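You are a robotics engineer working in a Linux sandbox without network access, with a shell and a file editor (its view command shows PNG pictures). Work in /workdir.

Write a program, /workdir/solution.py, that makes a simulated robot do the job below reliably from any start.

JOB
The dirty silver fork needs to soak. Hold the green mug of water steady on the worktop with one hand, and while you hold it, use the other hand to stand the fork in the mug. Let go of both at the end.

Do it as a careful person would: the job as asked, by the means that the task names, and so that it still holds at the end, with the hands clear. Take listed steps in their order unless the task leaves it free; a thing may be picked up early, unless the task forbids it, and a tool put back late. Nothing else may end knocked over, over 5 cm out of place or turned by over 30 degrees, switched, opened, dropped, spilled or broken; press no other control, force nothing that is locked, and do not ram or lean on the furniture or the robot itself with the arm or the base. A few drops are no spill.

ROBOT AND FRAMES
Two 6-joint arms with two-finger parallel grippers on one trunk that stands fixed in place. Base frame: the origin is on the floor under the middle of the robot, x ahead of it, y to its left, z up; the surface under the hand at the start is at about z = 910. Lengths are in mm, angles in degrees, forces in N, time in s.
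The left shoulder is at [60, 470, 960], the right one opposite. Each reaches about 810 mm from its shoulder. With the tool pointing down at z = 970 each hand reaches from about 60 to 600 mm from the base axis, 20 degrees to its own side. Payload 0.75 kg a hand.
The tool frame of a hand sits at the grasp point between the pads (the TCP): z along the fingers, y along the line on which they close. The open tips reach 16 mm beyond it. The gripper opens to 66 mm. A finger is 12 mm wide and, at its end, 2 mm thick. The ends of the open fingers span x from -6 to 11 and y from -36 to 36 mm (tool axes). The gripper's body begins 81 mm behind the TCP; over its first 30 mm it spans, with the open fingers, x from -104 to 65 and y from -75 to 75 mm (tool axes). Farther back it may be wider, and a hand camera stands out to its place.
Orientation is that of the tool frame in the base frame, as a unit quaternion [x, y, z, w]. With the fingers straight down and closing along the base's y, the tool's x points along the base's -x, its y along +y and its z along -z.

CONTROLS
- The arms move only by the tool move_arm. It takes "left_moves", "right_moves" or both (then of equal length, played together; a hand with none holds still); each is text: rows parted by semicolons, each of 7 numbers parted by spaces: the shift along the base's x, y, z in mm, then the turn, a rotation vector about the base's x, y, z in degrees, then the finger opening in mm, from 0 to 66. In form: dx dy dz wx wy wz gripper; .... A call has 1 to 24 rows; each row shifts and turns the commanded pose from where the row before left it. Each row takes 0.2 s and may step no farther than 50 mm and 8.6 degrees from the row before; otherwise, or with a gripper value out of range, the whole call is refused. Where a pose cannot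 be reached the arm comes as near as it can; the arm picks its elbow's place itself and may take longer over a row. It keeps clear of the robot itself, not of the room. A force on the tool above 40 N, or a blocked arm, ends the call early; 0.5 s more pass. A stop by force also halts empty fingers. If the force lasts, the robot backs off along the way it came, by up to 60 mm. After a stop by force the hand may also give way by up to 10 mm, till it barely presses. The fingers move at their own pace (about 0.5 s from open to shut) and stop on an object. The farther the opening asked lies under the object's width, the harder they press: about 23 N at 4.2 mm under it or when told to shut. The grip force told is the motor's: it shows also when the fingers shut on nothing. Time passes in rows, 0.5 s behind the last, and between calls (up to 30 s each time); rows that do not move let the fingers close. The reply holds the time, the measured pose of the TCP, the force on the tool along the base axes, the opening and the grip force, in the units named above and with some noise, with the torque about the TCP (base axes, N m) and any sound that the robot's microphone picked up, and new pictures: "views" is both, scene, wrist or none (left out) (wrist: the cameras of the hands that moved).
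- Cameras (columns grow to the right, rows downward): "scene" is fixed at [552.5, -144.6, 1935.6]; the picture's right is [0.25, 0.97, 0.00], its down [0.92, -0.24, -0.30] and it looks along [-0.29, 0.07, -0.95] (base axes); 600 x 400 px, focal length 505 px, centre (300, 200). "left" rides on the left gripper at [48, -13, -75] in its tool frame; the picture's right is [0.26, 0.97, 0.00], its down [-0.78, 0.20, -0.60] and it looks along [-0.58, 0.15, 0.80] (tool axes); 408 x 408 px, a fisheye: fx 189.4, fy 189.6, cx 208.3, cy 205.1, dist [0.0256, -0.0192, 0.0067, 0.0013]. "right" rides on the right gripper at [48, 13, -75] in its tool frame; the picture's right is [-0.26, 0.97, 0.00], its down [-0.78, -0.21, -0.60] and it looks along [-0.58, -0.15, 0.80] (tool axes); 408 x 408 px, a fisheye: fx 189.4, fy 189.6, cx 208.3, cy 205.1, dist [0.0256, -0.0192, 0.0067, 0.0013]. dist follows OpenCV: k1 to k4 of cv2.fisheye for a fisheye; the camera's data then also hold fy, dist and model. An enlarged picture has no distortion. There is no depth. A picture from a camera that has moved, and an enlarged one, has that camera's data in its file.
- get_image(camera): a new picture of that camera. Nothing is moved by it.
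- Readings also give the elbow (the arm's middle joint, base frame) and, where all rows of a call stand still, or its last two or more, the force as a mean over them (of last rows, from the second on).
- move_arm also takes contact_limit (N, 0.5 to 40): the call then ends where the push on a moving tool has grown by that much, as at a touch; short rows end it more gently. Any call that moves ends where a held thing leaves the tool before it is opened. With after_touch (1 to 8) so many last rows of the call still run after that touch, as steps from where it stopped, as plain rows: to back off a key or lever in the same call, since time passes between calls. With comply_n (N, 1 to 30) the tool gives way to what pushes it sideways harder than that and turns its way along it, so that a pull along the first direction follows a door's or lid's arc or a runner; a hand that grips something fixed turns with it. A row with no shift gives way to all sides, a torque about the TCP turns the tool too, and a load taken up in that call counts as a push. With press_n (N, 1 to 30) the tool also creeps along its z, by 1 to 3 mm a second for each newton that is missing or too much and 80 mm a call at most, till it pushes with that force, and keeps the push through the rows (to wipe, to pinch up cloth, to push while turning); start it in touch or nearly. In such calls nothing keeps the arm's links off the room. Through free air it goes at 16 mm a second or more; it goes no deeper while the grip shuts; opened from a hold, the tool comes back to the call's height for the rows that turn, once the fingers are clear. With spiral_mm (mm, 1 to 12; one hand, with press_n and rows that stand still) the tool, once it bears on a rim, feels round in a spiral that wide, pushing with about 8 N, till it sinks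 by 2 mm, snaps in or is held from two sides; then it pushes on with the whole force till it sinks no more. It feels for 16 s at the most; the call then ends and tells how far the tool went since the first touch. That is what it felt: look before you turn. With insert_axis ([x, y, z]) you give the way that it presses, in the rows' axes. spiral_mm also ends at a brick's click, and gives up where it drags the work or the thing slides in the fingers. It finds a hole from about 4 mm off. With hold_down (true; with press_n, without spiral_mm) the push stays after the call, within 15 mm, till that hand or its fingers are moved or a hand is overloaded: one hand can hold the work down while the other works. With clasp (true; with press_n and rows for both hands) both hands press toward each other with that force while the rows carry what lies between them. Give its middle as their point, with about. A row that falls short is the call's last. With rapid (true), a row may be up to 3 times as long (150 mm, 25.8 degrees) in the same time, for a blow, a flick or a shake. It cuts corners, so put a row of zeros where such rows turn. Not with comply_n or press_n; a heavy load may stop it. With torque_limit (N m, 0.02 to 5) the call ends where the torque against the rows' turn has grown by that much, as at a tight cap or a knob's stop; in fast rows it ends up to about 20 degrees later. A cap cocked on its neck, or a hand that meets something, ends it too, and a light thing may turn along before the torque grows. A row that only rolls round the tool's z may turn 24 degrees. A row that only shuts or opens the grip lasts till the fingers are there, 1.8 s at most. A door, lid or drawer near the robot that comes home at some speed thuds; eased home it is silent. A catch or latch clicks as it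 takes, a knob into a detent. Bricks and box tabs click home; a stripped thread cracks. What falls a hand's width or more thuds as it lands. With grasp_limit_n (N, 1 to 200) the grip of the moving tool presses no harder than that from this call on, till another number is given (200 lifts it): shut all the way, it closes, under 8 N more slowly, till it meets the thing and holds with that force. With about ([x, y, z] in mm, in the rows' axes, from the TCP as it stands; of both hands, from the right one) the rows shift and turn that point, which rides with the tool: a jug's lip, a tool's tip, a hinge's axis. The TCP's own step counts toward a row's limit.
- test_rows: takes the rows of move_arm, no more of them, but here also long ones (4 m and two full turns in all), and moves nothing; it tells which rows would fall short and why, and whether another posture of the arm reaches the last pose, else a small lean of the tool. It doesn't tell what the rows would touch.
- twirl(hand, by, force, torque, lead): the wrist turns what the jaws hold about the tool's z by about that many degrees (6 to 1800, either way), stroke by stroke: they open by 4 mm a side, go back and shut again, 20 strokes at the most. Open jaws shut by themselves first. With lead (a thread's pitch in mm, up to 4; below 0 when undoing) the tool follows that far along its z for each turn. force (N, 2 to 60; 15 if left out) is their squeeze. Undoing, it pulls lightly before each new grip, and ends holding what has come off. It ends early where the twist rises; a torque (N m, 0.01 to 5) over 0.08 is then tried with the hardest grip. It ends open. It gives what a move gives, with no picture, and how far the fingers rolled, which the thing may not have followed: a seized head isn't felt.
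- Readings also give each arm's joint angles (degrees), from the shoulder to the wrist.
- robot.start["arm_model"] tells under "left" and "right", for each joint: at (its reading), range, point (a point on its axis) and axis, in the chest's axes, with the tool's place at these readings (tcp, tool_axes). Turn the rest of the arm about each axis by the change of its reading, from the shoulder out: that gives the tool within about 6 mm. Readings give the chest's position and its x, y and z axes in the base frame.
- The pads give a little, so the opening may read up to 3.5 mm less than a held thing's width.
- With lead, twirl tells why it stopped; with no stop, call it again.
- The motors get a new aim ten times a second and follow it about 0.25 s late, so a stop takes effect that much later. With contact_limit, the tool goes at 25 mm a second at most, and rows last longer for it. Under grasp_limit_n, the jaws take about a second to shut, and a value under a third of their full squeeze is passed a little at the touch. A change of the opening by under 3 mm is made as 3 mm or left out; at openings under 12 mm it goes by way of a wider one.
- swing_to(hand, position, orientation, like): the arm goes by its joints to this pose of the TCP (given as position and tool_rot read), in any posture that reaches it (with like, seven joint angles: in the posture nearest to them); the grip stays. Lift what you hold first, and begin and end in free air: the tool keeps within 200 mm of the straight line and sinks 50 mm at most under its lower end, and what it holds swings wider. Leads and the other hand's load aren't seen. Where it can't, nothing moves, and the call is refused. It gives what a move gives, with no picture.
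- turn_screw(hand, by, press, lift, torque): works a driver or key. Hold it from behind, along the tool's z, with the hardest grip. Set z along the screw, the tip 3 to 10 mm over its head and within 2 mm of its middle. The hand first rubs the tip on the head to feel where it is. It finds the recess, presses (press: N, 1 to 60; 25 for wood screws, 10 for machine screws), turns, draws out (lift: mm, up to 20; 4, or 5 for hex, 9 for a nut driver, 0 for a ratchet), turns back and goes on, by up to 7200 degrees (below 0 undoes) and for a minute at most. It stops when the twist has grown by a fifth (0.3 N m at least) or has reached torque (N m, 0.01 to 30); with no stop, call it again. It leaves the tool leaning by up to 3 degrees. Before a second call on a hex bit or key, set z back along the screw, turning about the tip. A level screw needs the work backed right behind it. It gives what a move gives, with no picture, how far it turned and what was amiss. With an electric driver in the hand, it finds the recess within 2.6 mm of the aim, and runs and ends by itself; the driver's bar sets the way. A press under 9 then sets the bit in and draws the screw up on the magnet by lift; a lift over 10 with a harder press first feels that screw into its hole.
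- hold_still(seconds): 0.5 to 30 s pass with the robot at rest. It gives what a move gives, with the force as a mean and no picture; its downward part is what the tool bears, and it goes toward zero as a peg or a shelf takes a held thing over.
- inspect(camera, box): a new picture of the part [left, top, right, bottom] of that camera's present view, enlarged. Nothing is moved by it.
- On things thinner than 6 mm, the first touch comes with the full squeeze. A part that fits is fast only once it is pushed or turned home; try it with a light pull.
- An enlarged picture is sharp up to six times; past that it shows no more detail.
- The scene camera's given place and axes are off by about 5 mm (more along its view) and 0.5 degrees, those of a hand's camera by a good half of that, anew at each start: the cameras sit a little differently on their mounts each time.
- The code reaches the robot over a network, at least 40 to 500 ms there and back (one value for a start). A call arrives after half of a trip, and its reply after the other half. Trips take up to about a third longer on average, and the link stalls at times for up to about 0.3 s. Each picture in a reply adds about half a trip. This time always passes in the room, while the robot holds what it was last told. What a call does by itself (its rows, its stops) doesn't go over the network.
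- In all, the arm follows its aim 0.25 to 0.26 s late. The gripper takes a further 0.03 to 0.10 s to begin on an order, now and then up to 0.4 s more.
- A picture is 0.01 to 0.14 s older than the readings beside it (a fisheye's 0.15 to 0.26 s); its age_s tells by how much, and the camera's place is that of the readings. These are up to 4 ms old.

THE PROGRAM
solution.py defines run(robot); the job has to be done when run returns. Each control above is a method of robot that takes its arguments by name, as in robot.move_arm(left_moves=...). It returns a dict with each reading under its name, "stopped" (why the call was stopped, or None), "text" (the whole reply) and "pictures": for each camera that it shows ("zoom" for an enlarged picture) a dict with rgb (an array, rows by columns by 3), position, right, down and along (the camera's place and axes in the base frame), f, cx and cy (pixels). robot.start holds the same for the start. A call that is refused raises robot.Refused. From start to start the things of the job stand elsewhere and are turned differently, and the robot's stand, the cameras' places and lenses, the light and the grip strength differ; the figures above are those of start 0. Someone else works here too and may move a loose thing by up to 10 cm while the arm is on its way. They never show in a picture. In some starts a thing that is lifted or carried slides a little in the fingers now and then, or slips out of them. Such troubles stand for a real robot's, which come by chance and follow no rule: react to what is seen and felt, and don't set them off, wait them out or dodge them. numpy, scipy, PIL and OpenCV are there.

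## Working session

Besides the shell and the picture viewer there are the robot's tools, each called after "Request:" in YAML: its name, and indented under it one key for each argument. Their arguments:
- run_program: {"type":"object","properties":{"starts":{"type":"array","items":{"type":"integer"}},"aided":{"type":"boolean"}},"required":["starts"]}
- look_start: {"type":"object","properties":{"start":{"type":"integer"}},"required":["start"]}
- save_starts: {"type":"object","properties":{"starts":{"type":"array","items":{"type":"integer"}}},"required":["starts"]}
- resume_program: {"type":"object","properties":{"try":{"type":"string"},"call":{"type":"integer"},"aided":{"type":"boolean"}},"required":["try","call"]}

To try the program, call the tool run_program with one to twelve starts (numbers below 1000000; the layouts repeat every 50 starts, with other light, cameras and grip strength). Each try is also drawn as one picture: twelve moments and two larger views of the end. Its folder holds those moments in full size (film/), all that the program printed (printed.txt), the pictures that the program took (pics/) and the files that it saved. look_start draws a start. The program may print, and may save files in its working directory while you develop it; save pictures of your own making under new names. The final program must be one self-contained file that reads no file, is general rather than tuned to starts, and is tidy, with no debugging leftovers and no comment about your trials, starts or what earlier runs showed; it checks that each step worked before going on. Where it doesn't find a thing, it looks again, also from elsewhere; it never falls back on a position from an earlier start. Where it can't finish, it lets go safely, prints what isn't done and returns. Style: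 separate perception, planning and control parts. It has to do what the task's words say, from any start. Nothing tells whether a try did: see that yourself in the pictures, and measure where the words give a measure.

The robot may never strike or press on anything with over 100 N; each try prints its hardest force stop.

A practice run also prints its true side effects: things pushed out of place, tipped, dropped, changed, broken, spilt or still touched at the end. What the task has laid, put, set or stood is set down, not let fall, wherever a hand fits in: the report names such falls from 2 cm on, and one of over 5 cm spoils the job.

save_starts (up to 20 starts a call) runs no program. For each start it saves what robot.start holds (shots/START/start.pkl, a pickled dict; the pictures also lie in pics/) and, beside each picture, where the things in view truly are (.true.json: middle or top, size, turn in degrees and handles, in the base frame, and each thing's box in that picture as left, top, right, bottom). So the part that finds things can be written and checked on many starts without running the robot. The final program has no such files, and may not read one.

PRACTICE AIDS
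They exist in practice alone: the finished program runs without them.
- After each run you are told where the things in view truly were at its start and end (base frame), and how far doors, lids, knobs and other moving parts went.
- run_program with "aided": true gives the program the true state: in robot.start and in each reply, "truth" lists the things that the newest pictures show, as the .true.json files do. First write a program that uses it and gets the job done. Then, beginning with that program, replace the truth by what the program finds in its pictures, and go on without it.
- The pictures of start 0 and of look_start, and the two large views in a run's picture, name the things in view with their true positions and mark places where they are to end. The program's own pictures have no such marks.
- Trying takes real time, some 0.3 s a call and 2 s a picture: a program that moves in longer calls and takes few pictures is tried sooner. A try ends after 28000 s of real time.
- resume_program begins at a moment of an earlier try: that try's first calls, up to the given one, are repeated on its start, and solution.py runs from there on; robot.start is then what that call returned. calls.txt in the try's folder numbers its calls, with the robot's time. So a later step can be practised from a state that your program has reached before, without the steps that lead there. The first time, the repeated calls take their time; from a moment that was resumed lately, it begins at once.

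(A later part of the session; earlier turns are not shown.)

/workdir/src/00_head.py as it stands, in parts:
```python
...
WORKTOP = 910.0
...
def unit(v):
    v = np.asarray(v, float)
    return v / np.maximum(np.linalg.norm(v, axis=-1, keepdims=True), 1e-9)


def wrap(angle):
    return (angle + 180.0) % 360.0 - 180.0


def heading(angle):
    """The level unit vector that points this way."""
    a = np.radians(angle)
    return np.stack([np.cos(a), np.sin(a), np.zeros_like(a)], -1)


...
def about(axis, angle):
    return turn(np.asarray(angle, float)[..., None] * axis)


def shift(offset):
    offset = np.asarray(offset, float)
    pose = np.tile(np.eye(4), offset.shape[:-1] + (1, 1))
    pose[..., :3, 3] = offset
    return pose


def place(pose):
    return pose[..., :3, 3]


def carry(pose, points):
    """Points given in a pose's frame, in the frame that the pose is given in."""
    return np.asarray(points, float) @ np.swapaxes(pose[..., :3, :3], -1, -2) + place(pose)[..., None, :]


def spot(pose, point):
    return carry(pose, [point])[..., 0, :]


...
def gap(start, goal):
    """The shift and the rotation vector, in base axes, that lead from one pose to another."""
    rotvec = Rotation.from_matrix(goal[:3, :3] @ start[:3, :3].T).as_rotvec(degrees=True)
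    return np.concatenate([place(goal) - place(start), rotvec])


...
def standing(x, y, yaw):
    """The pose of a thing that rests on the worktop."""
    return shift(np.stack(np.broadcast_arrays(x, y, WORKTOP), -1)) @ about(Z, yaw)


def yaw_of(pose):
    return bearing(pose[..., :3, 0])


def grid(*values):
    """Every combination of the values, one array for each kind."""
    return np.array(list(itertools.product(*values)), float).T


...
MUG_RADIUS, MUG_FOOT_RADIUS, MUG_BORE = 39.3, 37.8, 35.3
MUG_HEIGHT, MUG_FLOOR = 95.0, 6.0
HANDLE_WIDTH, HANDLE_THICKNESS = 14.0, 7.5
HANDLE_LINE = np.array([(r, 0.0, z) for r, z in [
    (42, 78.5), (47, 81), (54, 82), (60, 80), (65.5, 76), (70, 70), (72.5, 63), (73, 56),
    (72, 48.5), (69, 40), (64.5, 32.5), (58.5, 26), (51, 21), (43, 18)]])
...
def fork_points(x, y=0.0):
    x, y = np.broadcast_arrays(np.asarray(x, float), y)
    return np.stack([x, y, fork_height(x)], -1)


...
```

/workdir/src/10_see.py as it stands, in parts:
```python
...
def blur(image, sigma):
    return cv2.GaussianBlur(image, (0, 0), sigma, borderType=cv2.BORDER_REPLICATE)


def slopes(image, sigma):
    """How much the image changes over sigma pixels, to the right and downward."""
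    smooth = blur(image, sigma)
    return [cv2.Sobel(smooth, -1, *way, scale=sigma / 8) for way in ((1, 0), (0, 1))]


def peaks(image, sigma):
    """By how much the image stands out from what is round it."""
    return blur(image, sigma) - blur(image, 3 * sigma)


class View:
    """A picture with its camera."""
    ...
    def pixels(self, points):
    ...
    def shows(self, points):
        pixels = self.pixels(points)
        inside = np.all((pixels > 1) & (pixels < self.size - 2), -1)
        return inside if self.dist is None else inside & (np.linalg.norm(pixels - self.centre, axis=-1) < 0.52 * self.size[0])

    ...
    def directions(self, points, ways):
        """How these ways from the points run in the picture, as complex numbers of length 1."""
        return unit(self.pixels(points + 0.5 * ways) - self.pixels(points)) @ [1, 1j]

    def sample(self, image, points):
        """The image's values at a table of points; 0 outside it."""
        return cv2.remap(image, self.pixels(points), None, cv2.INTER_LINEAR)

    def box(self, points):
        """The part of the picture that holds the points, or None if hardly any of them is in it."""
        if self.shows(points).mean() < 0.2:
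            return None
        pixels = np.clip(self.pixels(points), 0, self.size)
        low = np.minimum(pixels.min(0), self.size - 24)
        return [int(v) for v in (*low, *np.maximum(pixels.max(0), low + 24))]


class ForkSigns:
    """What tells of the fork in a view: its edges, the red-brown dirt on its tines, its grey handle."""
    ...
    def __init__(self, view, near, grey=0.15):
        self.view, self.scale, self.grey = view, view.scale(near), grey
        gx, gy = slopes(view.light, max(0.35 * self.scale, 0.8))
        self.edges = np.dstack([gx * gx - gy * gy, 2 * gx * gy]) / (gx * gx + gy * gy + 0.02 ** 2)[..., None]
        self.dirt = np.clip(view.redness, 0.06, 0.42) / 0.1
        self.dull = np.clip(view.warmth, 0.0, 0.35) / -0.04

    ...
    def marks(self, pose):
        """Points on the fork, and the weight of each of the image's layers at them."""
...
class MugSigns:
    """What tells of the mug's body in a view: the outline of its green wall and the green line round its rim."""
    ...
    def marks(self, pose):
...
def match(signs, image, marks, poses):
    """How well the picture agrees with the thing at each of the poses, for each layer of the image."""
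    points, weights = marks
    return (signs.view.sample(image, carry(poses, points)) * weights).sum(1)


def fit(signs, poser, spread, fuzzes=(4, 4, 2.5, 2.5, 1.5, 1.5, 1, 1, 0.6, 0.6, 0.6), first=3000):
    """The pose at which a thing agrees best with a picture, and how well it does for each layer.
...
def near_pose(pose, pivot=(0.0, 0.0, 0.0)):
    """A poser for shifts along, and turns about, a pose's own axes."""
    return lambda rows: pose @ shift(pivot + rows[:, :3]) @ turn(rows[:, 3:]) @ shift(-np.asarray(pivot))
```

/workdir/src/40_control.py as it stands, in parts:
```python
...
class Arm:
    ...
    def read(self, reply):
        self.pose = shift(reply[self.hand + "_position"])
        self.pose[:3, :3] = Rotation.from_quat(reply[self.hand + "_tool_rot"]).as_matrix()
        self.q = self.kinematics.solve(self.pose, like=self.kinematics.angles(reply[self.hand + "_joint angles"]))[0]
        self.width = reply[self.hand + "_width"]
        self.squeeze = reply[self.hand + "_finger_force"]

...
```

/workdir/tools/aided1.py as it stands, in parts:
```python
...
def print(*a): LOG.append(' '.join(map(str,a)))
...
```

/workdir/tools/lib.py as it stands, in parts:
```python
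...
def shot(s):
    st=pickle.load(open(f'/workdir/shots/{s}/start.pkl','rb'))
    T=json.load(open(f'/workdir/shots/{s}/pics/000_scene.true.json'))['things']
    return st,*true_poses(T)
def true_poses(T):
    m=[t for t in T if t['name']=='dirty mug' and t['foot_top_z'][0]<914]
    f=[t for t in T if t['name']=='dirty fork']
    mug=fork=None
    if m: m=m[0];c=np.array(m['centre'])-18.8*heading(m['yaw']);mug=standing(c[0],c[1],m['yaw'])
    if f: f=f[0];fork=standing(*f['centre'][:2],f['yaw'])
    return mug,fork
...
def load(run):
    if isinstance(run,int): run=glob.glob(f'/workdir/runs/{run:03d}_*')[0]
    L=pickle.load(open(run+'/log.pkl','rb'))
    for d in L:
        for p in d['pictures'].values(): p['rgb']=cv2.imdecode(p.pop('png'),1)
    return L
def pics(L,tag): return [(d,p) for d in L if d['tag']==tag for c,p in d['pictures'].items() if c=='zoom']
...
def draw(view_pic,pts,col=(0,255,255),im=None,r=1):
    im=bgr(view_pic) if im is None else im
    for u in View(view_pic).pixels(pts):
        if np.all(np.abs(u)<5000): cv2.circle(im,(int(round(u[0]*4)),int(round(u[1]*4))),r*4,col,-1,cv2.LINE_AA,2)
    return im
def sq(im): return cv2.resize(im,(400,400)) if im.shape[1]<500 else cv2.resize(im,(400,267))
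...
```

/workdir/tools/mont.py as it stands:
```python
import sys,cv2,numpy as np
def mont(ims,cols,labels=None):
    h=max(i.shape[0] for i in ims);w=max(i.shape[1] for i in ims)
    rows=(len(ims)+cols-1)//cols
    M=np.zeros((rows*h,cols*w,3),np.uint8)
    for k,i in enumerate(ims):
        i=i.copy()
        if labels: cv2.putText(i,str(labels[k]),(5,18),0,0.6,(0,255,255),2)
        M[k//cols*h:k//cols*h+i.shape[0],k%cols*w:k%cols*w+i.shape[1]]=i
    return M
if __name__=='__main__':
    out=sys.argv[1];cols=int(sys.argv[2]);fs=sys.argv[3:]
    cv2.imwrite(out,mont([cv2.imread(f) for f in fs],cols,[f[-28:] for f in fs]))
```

View /workdir/view/v.png

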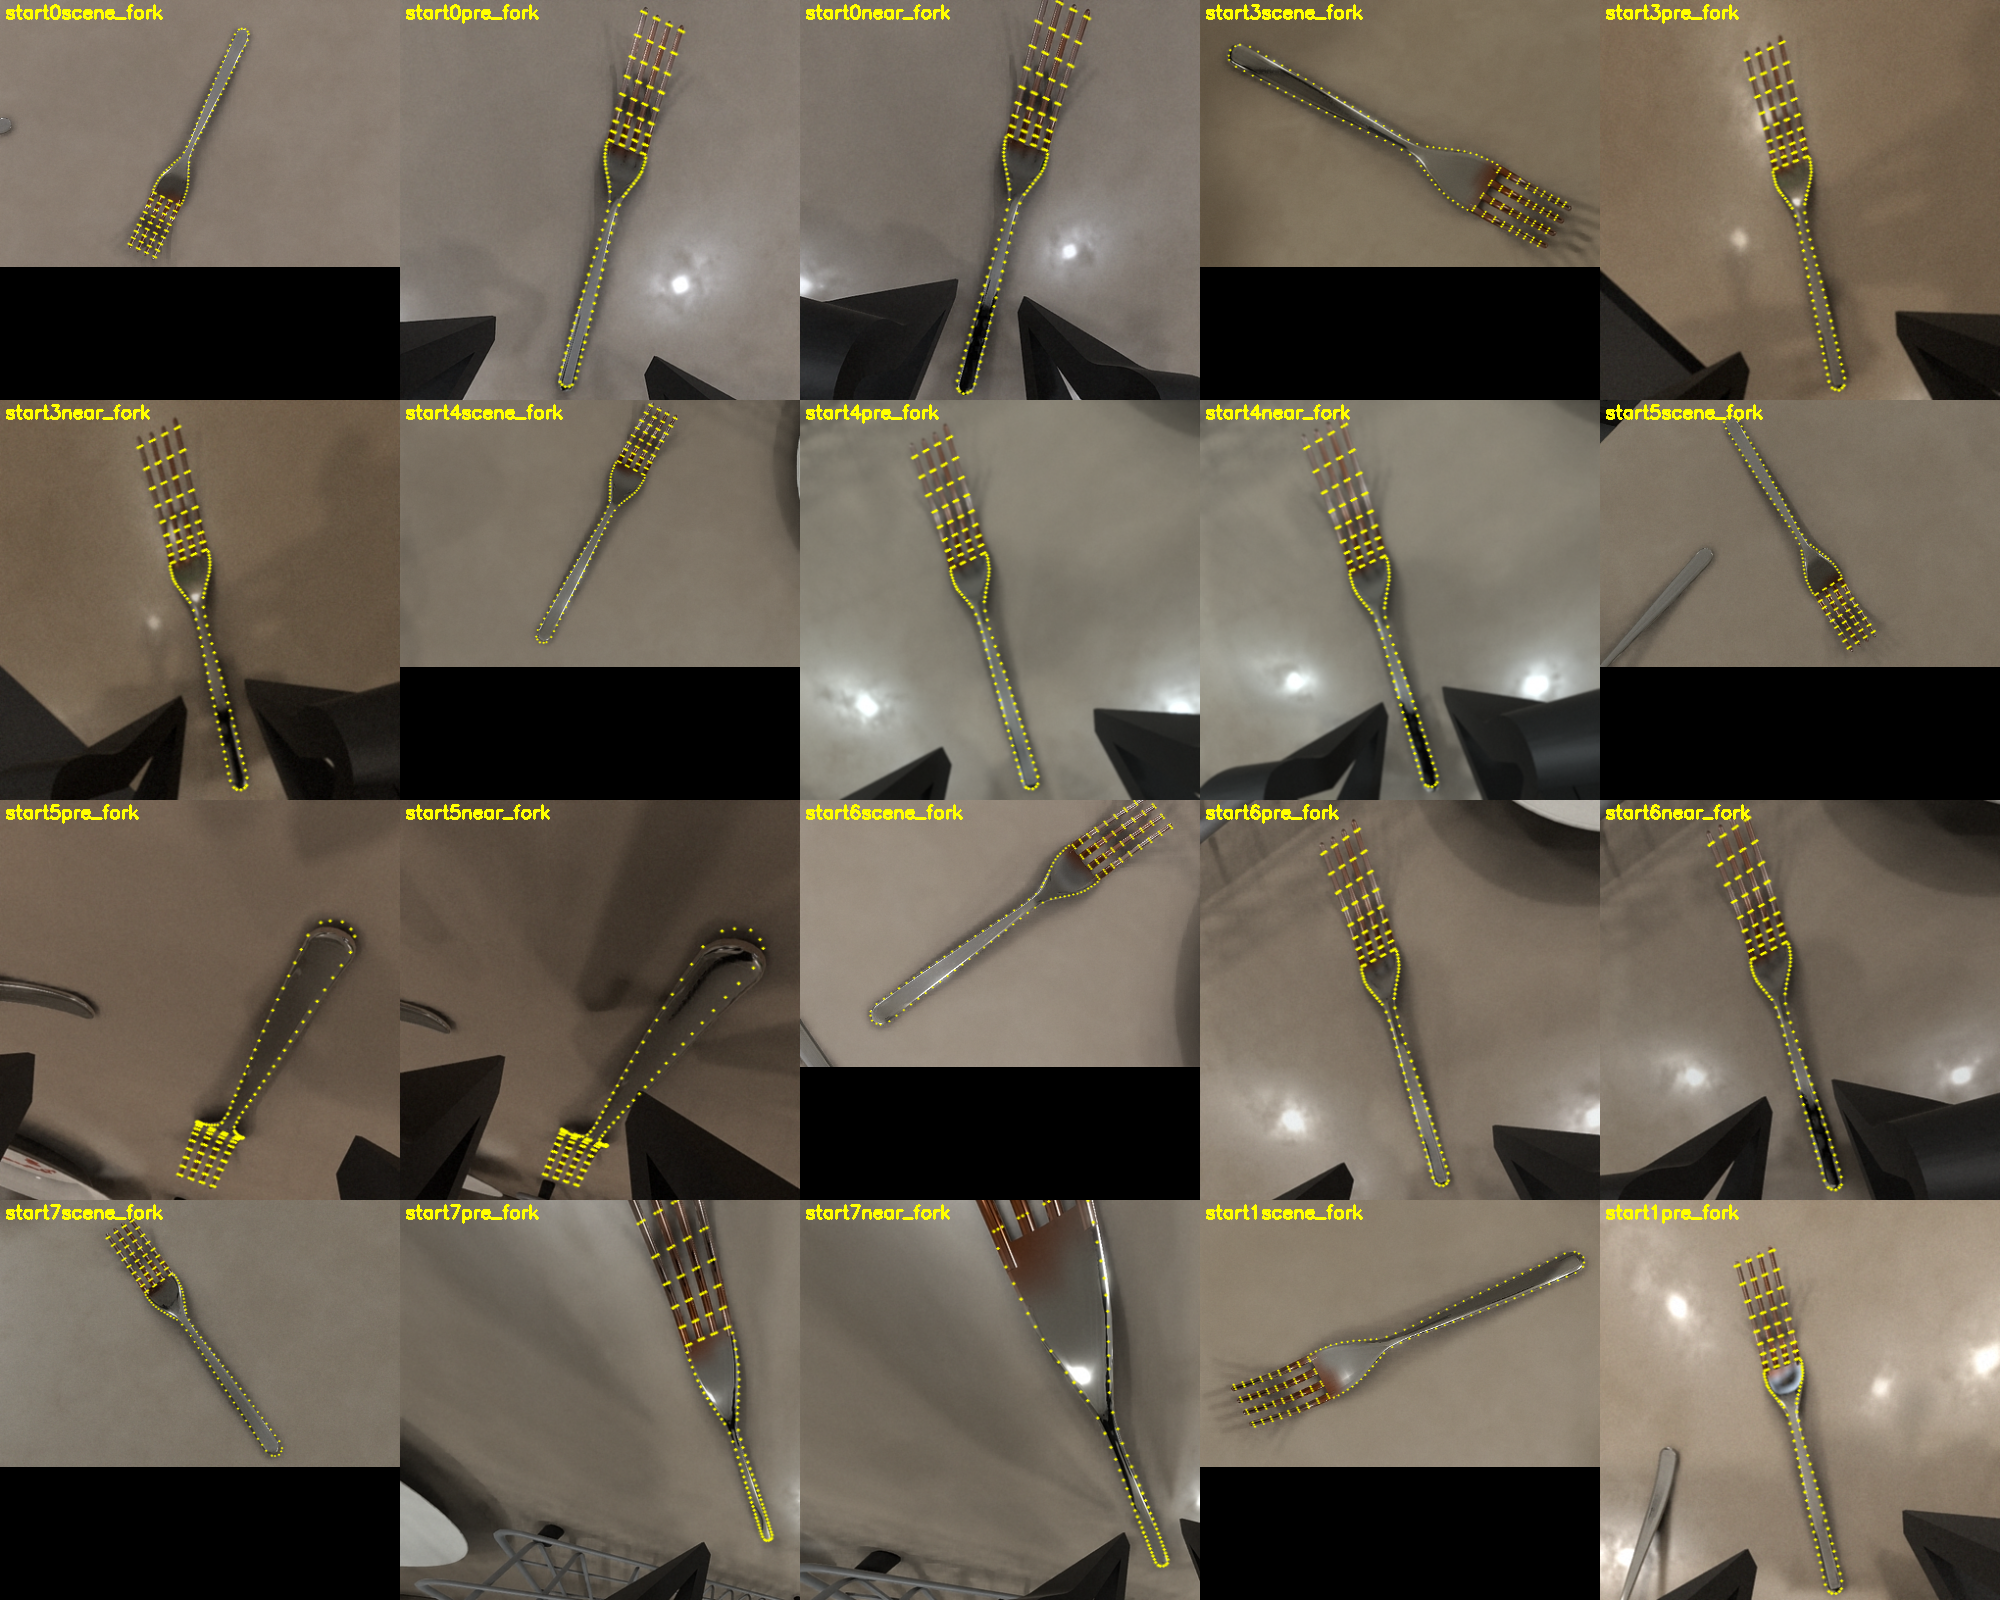

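```bash
cd /workdir && cat > /tmp/t2.py <<'E'
exec(open('/workdir/tools/lib.py').read())
np.set_printoptions(precision=2)
ims=[];lab=[]
for run in sorted(glob.glob('/workdir/runs/011_*'))+['/workdir/runs/008_start1']:
    L=load(run)
    for tag in ('scene_mug','pre_mug','near_mug','hover_scene'):
        if not pics(L,tag) or run.endswith('t5'): continue
        d,p=pics(L,tag)[-1];mug,fork=true_poses(d['truth']);v=View(p)
        if mug is None: print('no truth');continue
        t=time.time();S=MugSigns(v,spot(mug,70*Z));m0=shift(place(mug))
        pose,sc=fit(S,near_pose(m0,(0,0,70)),(12,12,0.01,0.01,0.01,.01) if 'scene' in tag else (14,14,9,2.5,2.5,.01))
        print(run[-10:],tag,gap(m0@shift(70*Z),pose@shift(70*Z)),sc[:2].sum().round(2),sc[2:],round(S.scale,1),round(time.time()-t,2))
        ims.append(sq(draw(p,carry(pose,S.marks(pose)[0]),(255,0,255))));lab.append(run[-6:]+tag)
cv2.imwrite('/workdir/view/v.png',mont(ims[:20],4,lab))
E
python3 /tmp/t2.py
```

```text
011_start0 scene_mug [ 2.44 -6.65 -0.   -0.   -0.   -0.  ] 0.33 [0.2] 2.2 0.14
011_start0 pre_mug [  9.16  -0.46 -15.68  -0.41  -1.82   0.  ] 0.41 [0.] 1.3 0.1
011_start0 near_mug [  8.29  -0.16 -14.44  -0.1   -1.59  -0.  ] 0.41 [0.] 1.5 0.1
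011_start0 hover_scene [ 3.39 -6.38  0.    0.    0.   -0.  ] 0.23 [0.18] 2.2 0.13
011_start3 scene_mug [ 3.6  -0.56 -0.    0.   -0.   -0.  ] 0.2 [0.2] 2.7 0.13
011_start3 pre_mug [ -7.18  -2.67 -10.95   3.79  -1.45  -0.  ] 0.54 [-0.] 1.7 0.11
011_start3 near_mug [-7.01 -3.76 -8.63  3.91 -1.56 -0.  ] 0.46 [0.] 1.7 0.11
011_start3 hover_scene [ 5.54  0.49 -0.    0.    0.    0.  ] 0.2 [0.15] 2.7 0.14
011_start4 scene_mug [ 7.09  4.98  0.    0.   -0.   -0.  ] 0.29 [0.34] 2.3 0.13
011_start4 pre_mug [-2.   -8.02 -7.24  1.23 -1.13  0.  ] 0.5 [0.] 1.8 0.1
011_start4 near_mug [-3.47 -9.63 -7.4   1.83 -2.1  -0.  ] 0.4 [0.] 1.8 0.1
011_start4 hover_scene [ 7.33  4.72  0.    0.   -0.   -0.  ] 0.21 [0.35] 2.3 0.12
011_start6 scene_mug [ 6.34  4.06  0.    0.   -0.   -0.  ] 0.28 [0.22] 2.3 0.13
011_start6 pre_mug [ -2.74 -10.35  -3.98   4.28  -1.94  -0.  ] 0.59 [0.] 1.8 0.1
011_start6 near_mug [ -3.63 -10.64  -2.82   4.22  -1.74   0.  ] 0.49 [0.] 1.7 0.1
011_start6 hover_scene [ 8.    4.82  0.   -0.    0.   -0.  ] 0.23 [0.16] 2.3 0.12
011_start7 scene_mug [ 3.44  0.04  0.    0.    0.   -0.  ] 0.24 [0.32] 2.3 0.12
011_start7 pre_mug [-1.99  1.49  6.1   0.16 -2.08  0.  ] 0.43 [0.] 1.7 0.11
011_start7 near_mug [-1.06  1.76  5.91  0.65 -2.7  -0.  ] 0.37 [0.] 1.7 0.1
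011_start7 hover_scene [ 4.03 -0.25 -0.    0.    0.    0.  ] 0.21 [0.21] 2.3 0.12
008_start1 scene_mug [ 1.48 -6.73 -0.    0.    0.   -0.  ] 0.31 [0.25] 2.4 0.13
008_start1 pre_mug [ -1.28  19.71 -16.72  -0.14   4.85  -0.  ] 0.48 [-0.] 1.7 0.1
008_start1 near_mug [ -0.6   19.18 -13.9   -0.48   4.72  -0.  ] 0.46 [0.] 1.7 0.1
008_start1 hover_scene [ 1.08 -7.54 -0.   -0.    0.   -0.  ] 0.23 [0.23] 2.4 0.13
```

View /workdir/view/v.png

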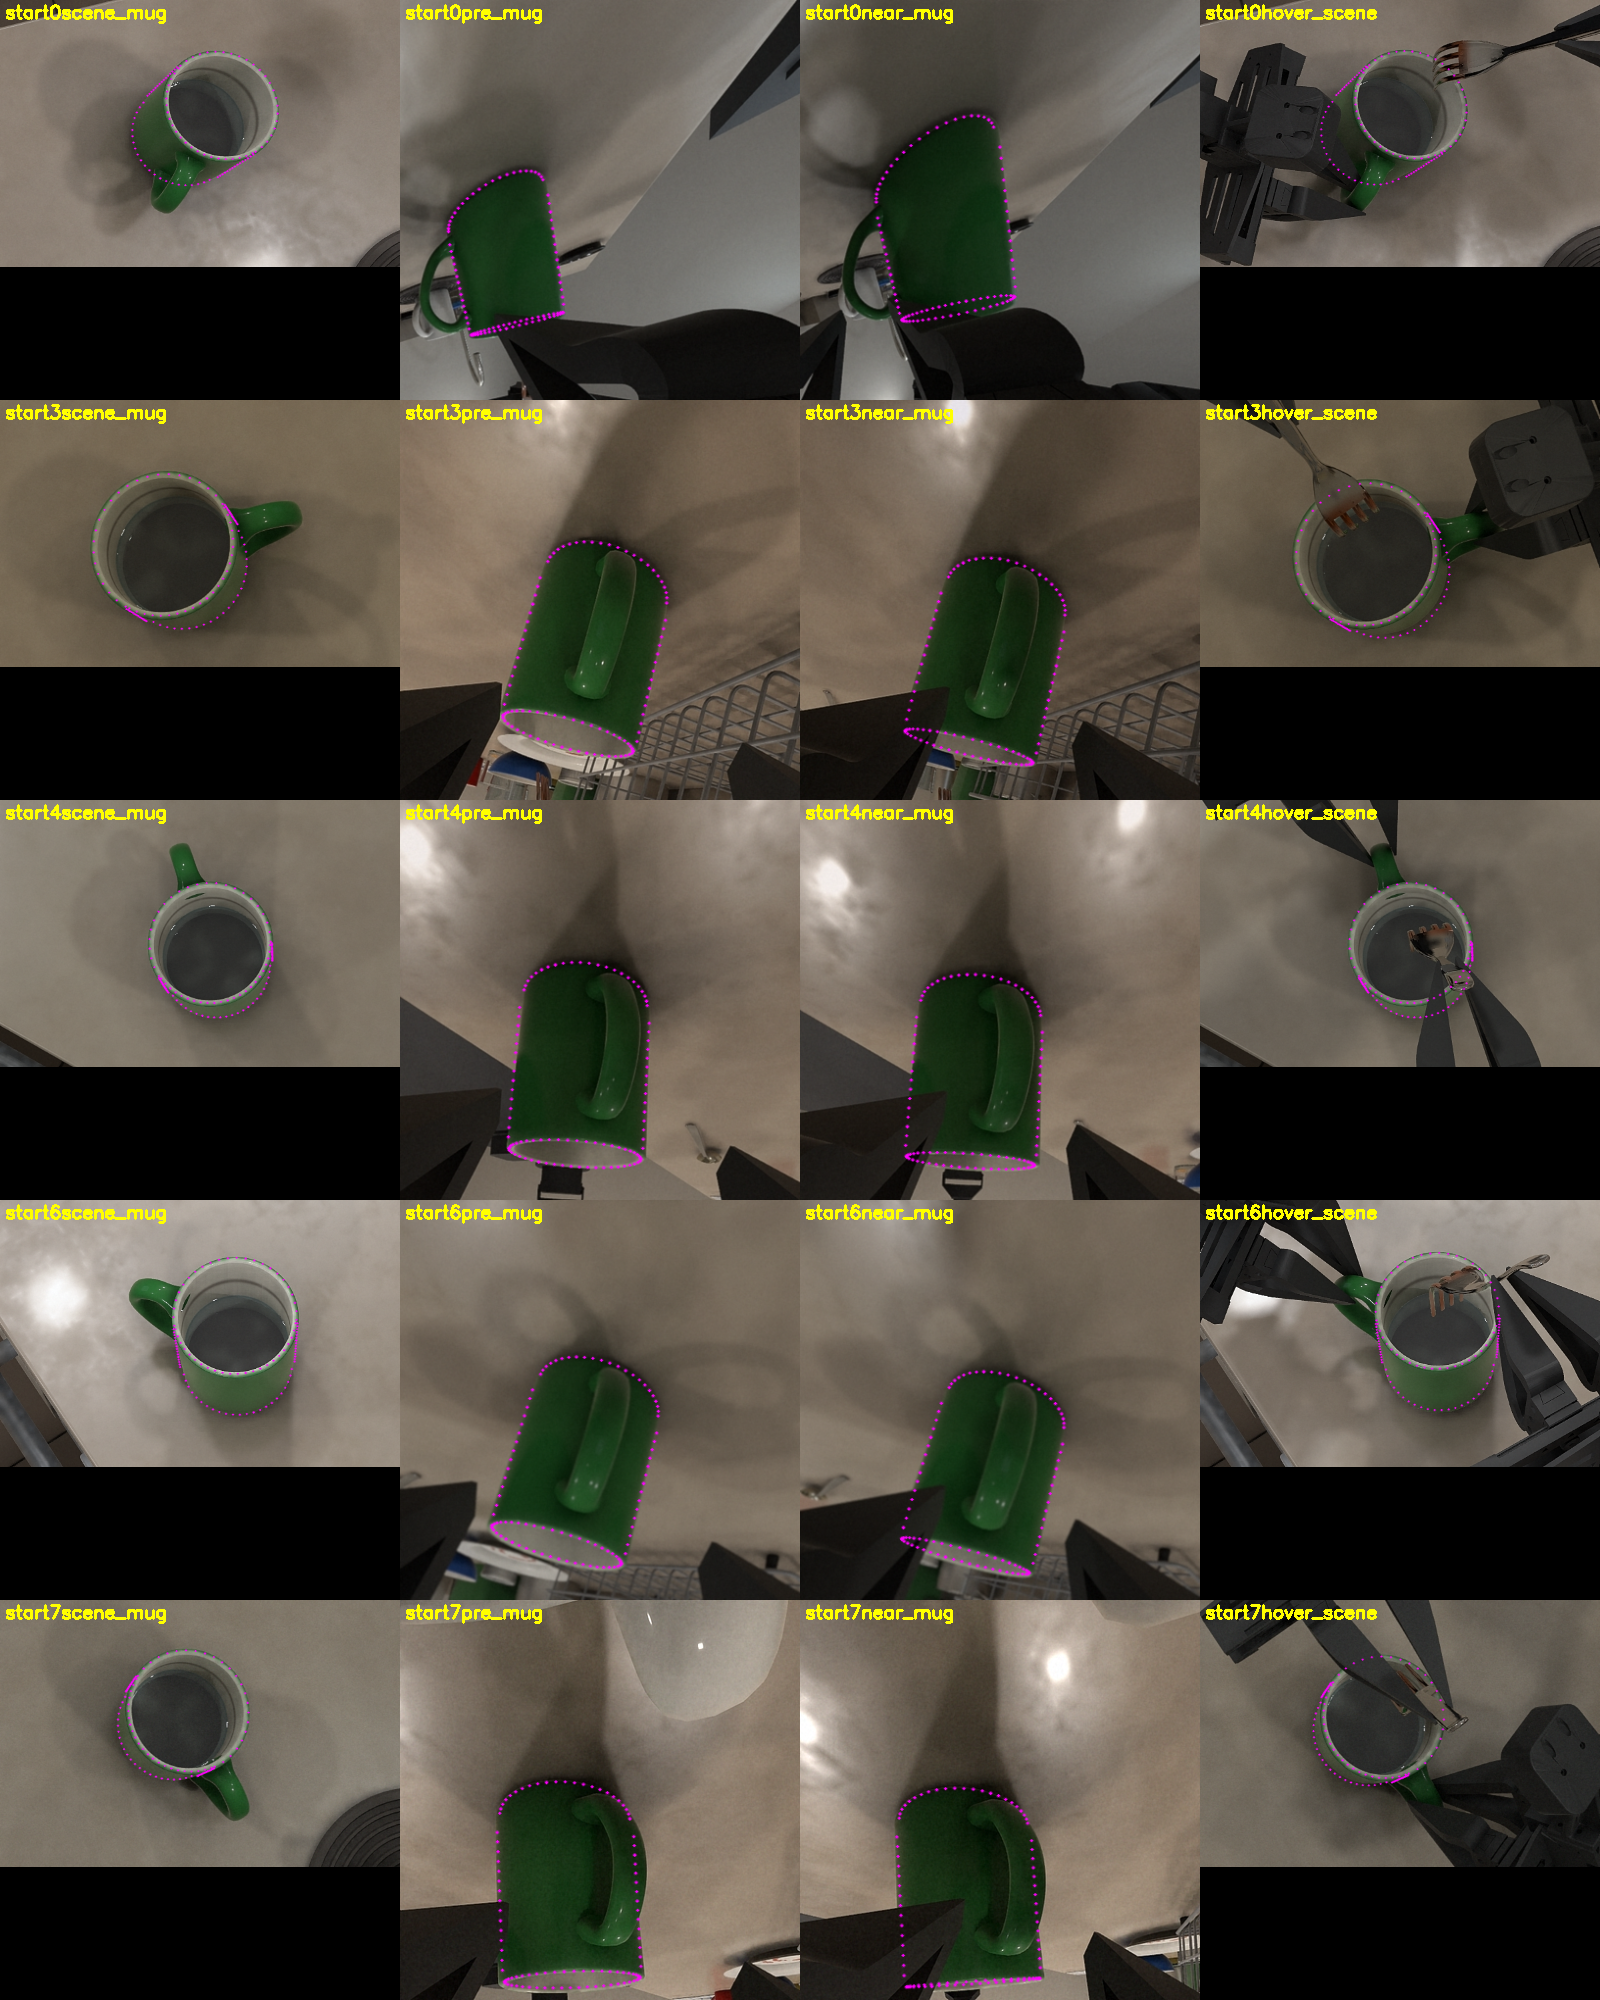

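```bash
cd /workdir && python3 - <<'E'
s=open('src/10_see.py').read()
s=s.replace('''        gx, gy = slopes(view.light, max(0.35 * self.scale, 0.8))
        self.edges = np.dstack([gx * gx - gy * gy, 2 * gx * gy]) / (gx * gx + gy * gy + 0.02 ** 2)[..., None]
''','''        self.edges = view.edges(self.scale)
''')
s=s.replace('''    def box(self, points):''','''    def edges(self, scale):
        """Two layers that hold the edges' doubled angle, whichever side is the darker; 1 for a clear edge."""
        gx, gy = slopes(self.light, max(0.35 * scale, 0.8))
        return np.dstack([gx * gx - gy * gy, 2 * gx * gy]) / (gx * gx + gy * gy + 0.02 ** 2)[..., None]

    def box(self, points):''')
s+='''def fit_mug(view, mug, spread, lift=0.0, tilt=0.0, known_turn=True):
    """The mug's pose in a view, looked for near this pose, and how well its body and its handle are seen."""
    signs = MugSigns(view, spot(mug, 70 * Z))
    fuzzes = (7, 7, 4) * (spread > 20) + (4, 4, 2.5, 2.5, 1.5, 1.5, 1, 1, 0.6, 0.6)
    body, layers = fit(signs, near_pose(mug, 70 * Z), (spread, spread, lift, tilt, tilt, 0), fuzzes)

    circle = MUG_RADIUS * heading(np.arange(0, 360, 10.0))
    hull = cv2.convexHull(view.pixels(carry(body, np.concatenate([circle, circle + MUG_HEIGHT * Z]))).astype(np.int32))
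    outline = cv2.polylines(np.ones_like(view.green), [hull], True, 0, int(4 * signs.scale) + 1)
    beyond = cv2.fillConvexPoly(outline * (2 * view.green - 1), hull, 0)
    edges = blur(view.edges(signs.scale) * outline[..., None], signs.scale)

    turns = np.arange(-15, 15.1, 0.5) if known_turn else np.arange(0, 360.0)
    poses = body @ about(Z, turns)
    line = carry(poses, HANDLE_LINE)
    middle, ways = line[:, 1:-1], unit(line[:, 2:] - line[:, :-2])
    side = unit(np.cross(ways, middle - view.eye))
    broad = np.sum(side * poses[:, None, :3, 1], -1, keepdims=True) ** 2
    half = side / 2 * np.sqrt(broad * HANDLE_WIDTH ** 2 + (1 - broad) * HANDLE_THICKNESS ** 2)
    green = np.mean([view.sample(beyond, middle + k * half) for k in (-0.8, 0, 0.8)], (0, 2))
    edge = np.mean([view.sample(edges, middle + k * half) @ [1, -1j] * -view.directions(middle, ways) ** 2
                    for k in (-1, 1)], (0, 2)).real
    best = np.argmax(green + edge - known_turn * 0.03 * (turns / 5) ** 2)
    return poses[best], layers.sum(), green[best] + edge[best]


def fit_fork(view, fork, spread, twist, lift=0.0, tilt=0.0):
    """The lying fork's pose in a view, looked for near this pose, and how well its outline and its dirt are seen."""
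    pose, layers = fit(ForkSigns(view, place(fork)), near_pose(fork), (spread, spread, lift, tilt, tilt, twist))
    return pose, layers[:2].sum(), layers[2]


CELL = 4.0
MAP_X, MAP_Y = np.arange(120, 901, CELL), np.arange(-760, 761, CELL)


def level(height):
    """The points of the worktop's map, at this height above it."""
    return np.stack(np.broadcast_arrays(MAP_X[:, None], MAP_Y, WORKTOP + height), -1)


def summits(points, values, least, count):
    """The points at the highest summits of a map, within the robot's reach."""
    values = np.where((points[..., 0] < 720) & (np.abs(points[..., 1]) < 560), values, 0)
    found = (values == ndimage.maximum_filter(values, 17)) & (values > least)
    return points[found][np.argsort(-values[found])[:count]]


def mug_guesses(view):
    """Poses near which the mug may stand: where the view is green, the nearest to the robot's middle first."""
    points = level(65)
    found = summits(points, blur(view.sample(view.green, points) * view.shows(points), 4), 0.05, 5)
    return [standing(x, y, 0.0) for x, y, _ in sorted(found, key=lambda p: np.hypot(p[0] - 400, p[1]))]


def fork_guesses(view):
    """Poses near which the fork may lie: a red-brown patch with a handle to it, the likeliest first."""
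    points = level(7)
    redness = view.sample(blur(np.clip(view.redness, 0.04, 0.35), 1.0), points)
    shown = view.shows(points)
    x, y = grid((-6, -3, 0, 3, 6), (-6, -3, 0, 3, 6))
    guesses = []
    for patch in summits(points, peaks(np.where(shown, redness, np.median(redness[shown])), 2), 0.006, 10):
        signs = ForkSigns(view, patch)
        image, scan = signs.image(2.5), []
        for yaw in np.arange(0, 360, 4.0):
            poses = standing(patch[0] + x, patch[1] + y, yaw) @ shift(-66 * X)
            scores = np.minimum(match(signs, image, signs.marks(poses[12]), poses), 0.25).sum(1)
            scan.append((scores.max(), poses[scores.argmax()]))
        guesses.append(max(scan, key=lambda item: item[0]))
    return [pose for score, pose in sorted(guesses, key=lambda item: -item[0])[:4]]


'''
open('src/10_see.py','w').write(s)
E
cat > /tmp/t3.py <<'E'
exec(open('/workdir/tools/lib.py').read())
for s in range(40):
    st,mug,fork=shot(s);v=View(st['pictures']['scene']);t=time.time()
    G=fork_guesses(v);t=time.time()-t
    e=[(int(np.linalg.norm(place(g)-place(fork))),int(wrap(yaw_of(g)-yaw_of(fork)))) for g in G]
    M=mug_guesses(v);m=[int(np.linalg.norm(place(g)-place(mug))) for g in M]
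    r=[]
    for g in M[:2]:
        pose,a,b=fit_mug(v,g,30,known_turn=False);r.append(f'{np.linalg.norm(place(pose)-place(mug)):.0f} {wrap(yaw_of(pose)-yaw_of(mug)):.0f} ({a:.2f} {b:.2f})')
    print(s,e[:2],round(t,1),m,r,'' if v.shows(carry(fork,fork_points([-97,97.]))).all() else 'FORK CUT')
E
python3 /tmp/t3.py
```

```text
0 [(5, 0), (393, -44)] 0.6 [50] ['7 0 (0.21 0.64)'] 
1 [(411, -127), (308, 49)] 0.7 [43] ['6 0 (0.20 1.07)'] 
2 [(20, -1), (465, -65)] 0.6 [34, 756] ['19 -0 (0.16 1.03)', '785 60 (0.04 -0.10)'] 
3 [(3, 0), (807, -124)] 0.6 [51] ['80 106 (0.07 0.15)'] 
4 [(415, -92), (3, 3)] 0.6 [26, 66] ['10 -1 (0.21 0.97)', '10 0 (0.21 0.97)'] 
5 [(15, 0), (412, -52)] 0.6 [42] ['8 0 (0.17 0.81)'] 
6 [(8, -1), (312, 87)] 0.7 [32, 57] ['8 0 (0.24 1.08)', '8 0 (0.24 1.07)'] 
7 [(6, 0), (561, 128)] 0.6 [54] ['77 -118 (0.06 -0.02)'] 
8 [(6, 1), (467, -59)] 0.6 [46] ['5 1 (0.23 0.69)'] 
9 [(3, -2), (352, 114)] 0.7 [44] ['2 1 (0.18 1.17)'] 
10 [(239, -85), (366, 115)] 0.6 [62, 31] ['9 -0 (0.24 0.38)', '9 -0 (0.24 0.39)'] 
11 [(6, 2), (502, -90)] 0.6 [55] ['81 112 (0.08 -0.17)'] 
12 [(3, 1), (264, -63)] 0.6 [45] ['4 0 (0.16 0.99)'] 
13 [(14, 2), (280, 41)] 0.6 [35, 64] ['11 -1 (0.13 0.92)', '11 -1 (0.13 0.91)'] 
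14 [(226, -34), (9, 2)] 0.6 [56] ['10 -0 (0.19 1.38)'] 
15 [(242, 40), (362, -144)] 0.6 [35] ['9 0 (0.27 1.21)'] 
16 [(20, 0), (275, 93)] 0.6 [20, 75] ['21 3 (0.22 0.44)', '21 3 (0.22 0.43)'] 
17 [(8, 0), (438, 16)] 0.6 [37, 687] ['11 -2 (0.17 1.03)', '692 97 (0.04 0.01)'] 
18 [(10, 1), (305, 17)] 0.6 [49] ['8 -1 (0.22 1.22)'] 
19 [(8, 2), (356, -118)] 0.6 [48, 580] ['4 1 (0.27 1.10)', '542 -80 (0.02 0.26)'] 
20 [(429, -134), (125, -134)] 0.6 [52] ['8 1 (0.18 1.14)'] 
21 [(2, 1), (327, -6)] 0.6 [35, 62] ['8 0 (0.14 0.85)', '8 0 (0.14 0.84)'] 
22 [(12, 1), (252, -111)] 0.6 [66] ['71 169 (0.07 -0.65)'] 
23 [(5, 0), (116, 28)] 0.6 [34, 57, 239, 296] ['6 1 (0.33 1.07)', '6 1 (0.33 1.08)'] 
24 [(339, -163), (8, 1)] 0.6 [61] ['83 118 (0.05 -0.22)'] 
25 [(1, -1), (469, -133)] 0.6 [50] ['76 121 (0.07 -0.12)'] 
26 [(18, -1), (373, -57)] 0.6 [41] ['75 125 (0.07 -0.03)'] 
27 [(176, 155), (167, -37)] 0.6 [49] ['75 172 (0.06 0.26)'] 
28 [(0, 2), (237, -162)] 0.6 [49] ['69 -119 (0.08 -0.45)'] 
29 [(3, -1), (405, 3)] 0.6 [49] ['2 0 (0.29 1.27)'] 
30 [(6, 1), (340, -171)] 0.6 [37, 61] ['2 0 (0.25 0.94)', '2 0 (0.25 0.94)'] 
31 [(9, 0), (578, -144)] 0.6 [42, 57] ['5 0 (0.20 0.74)', '5 0 (0.20 0.74)'] 
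32 [(5, 0), (378, 111)] 0.6 [38, 63] ['6 2 (0.21 0.51)', '6 2 (0.21 0.50)'] 
33 [(1, -1), (309, 115)] 0.7 [56] ['76 127 (0.08 -0.40)'] 
34 [(437, 116), (12, 0)] 0.6 [46] ['6 -1 (0.13 0.96)'] 
35 [(421, -74), (360, -78)] 0.6 [41, 49] ['1 2 (0.13 1.03)', '1 2 (0.13 1.03)'] 
36 [(6, 0), (516, -140)] 0.6 [35, 51] ['1 -1 (0.19 1.31)', '1 -1 (0.19 1.30)'] 
37 [(10, 0), (334, -156)] 0.7 [36] ['12 1 (0.22 1.08)'] 
38 [(262, -102), (446, 69)] 0.6 [35, 65] ['7 -2 (0.14 0.33)', '7 -2 (0.14 0.32)'] 
39 [(8, -1), (481, -73)] 0.7 [55] ['63 -174 (0.06 -0.59)'] 
```

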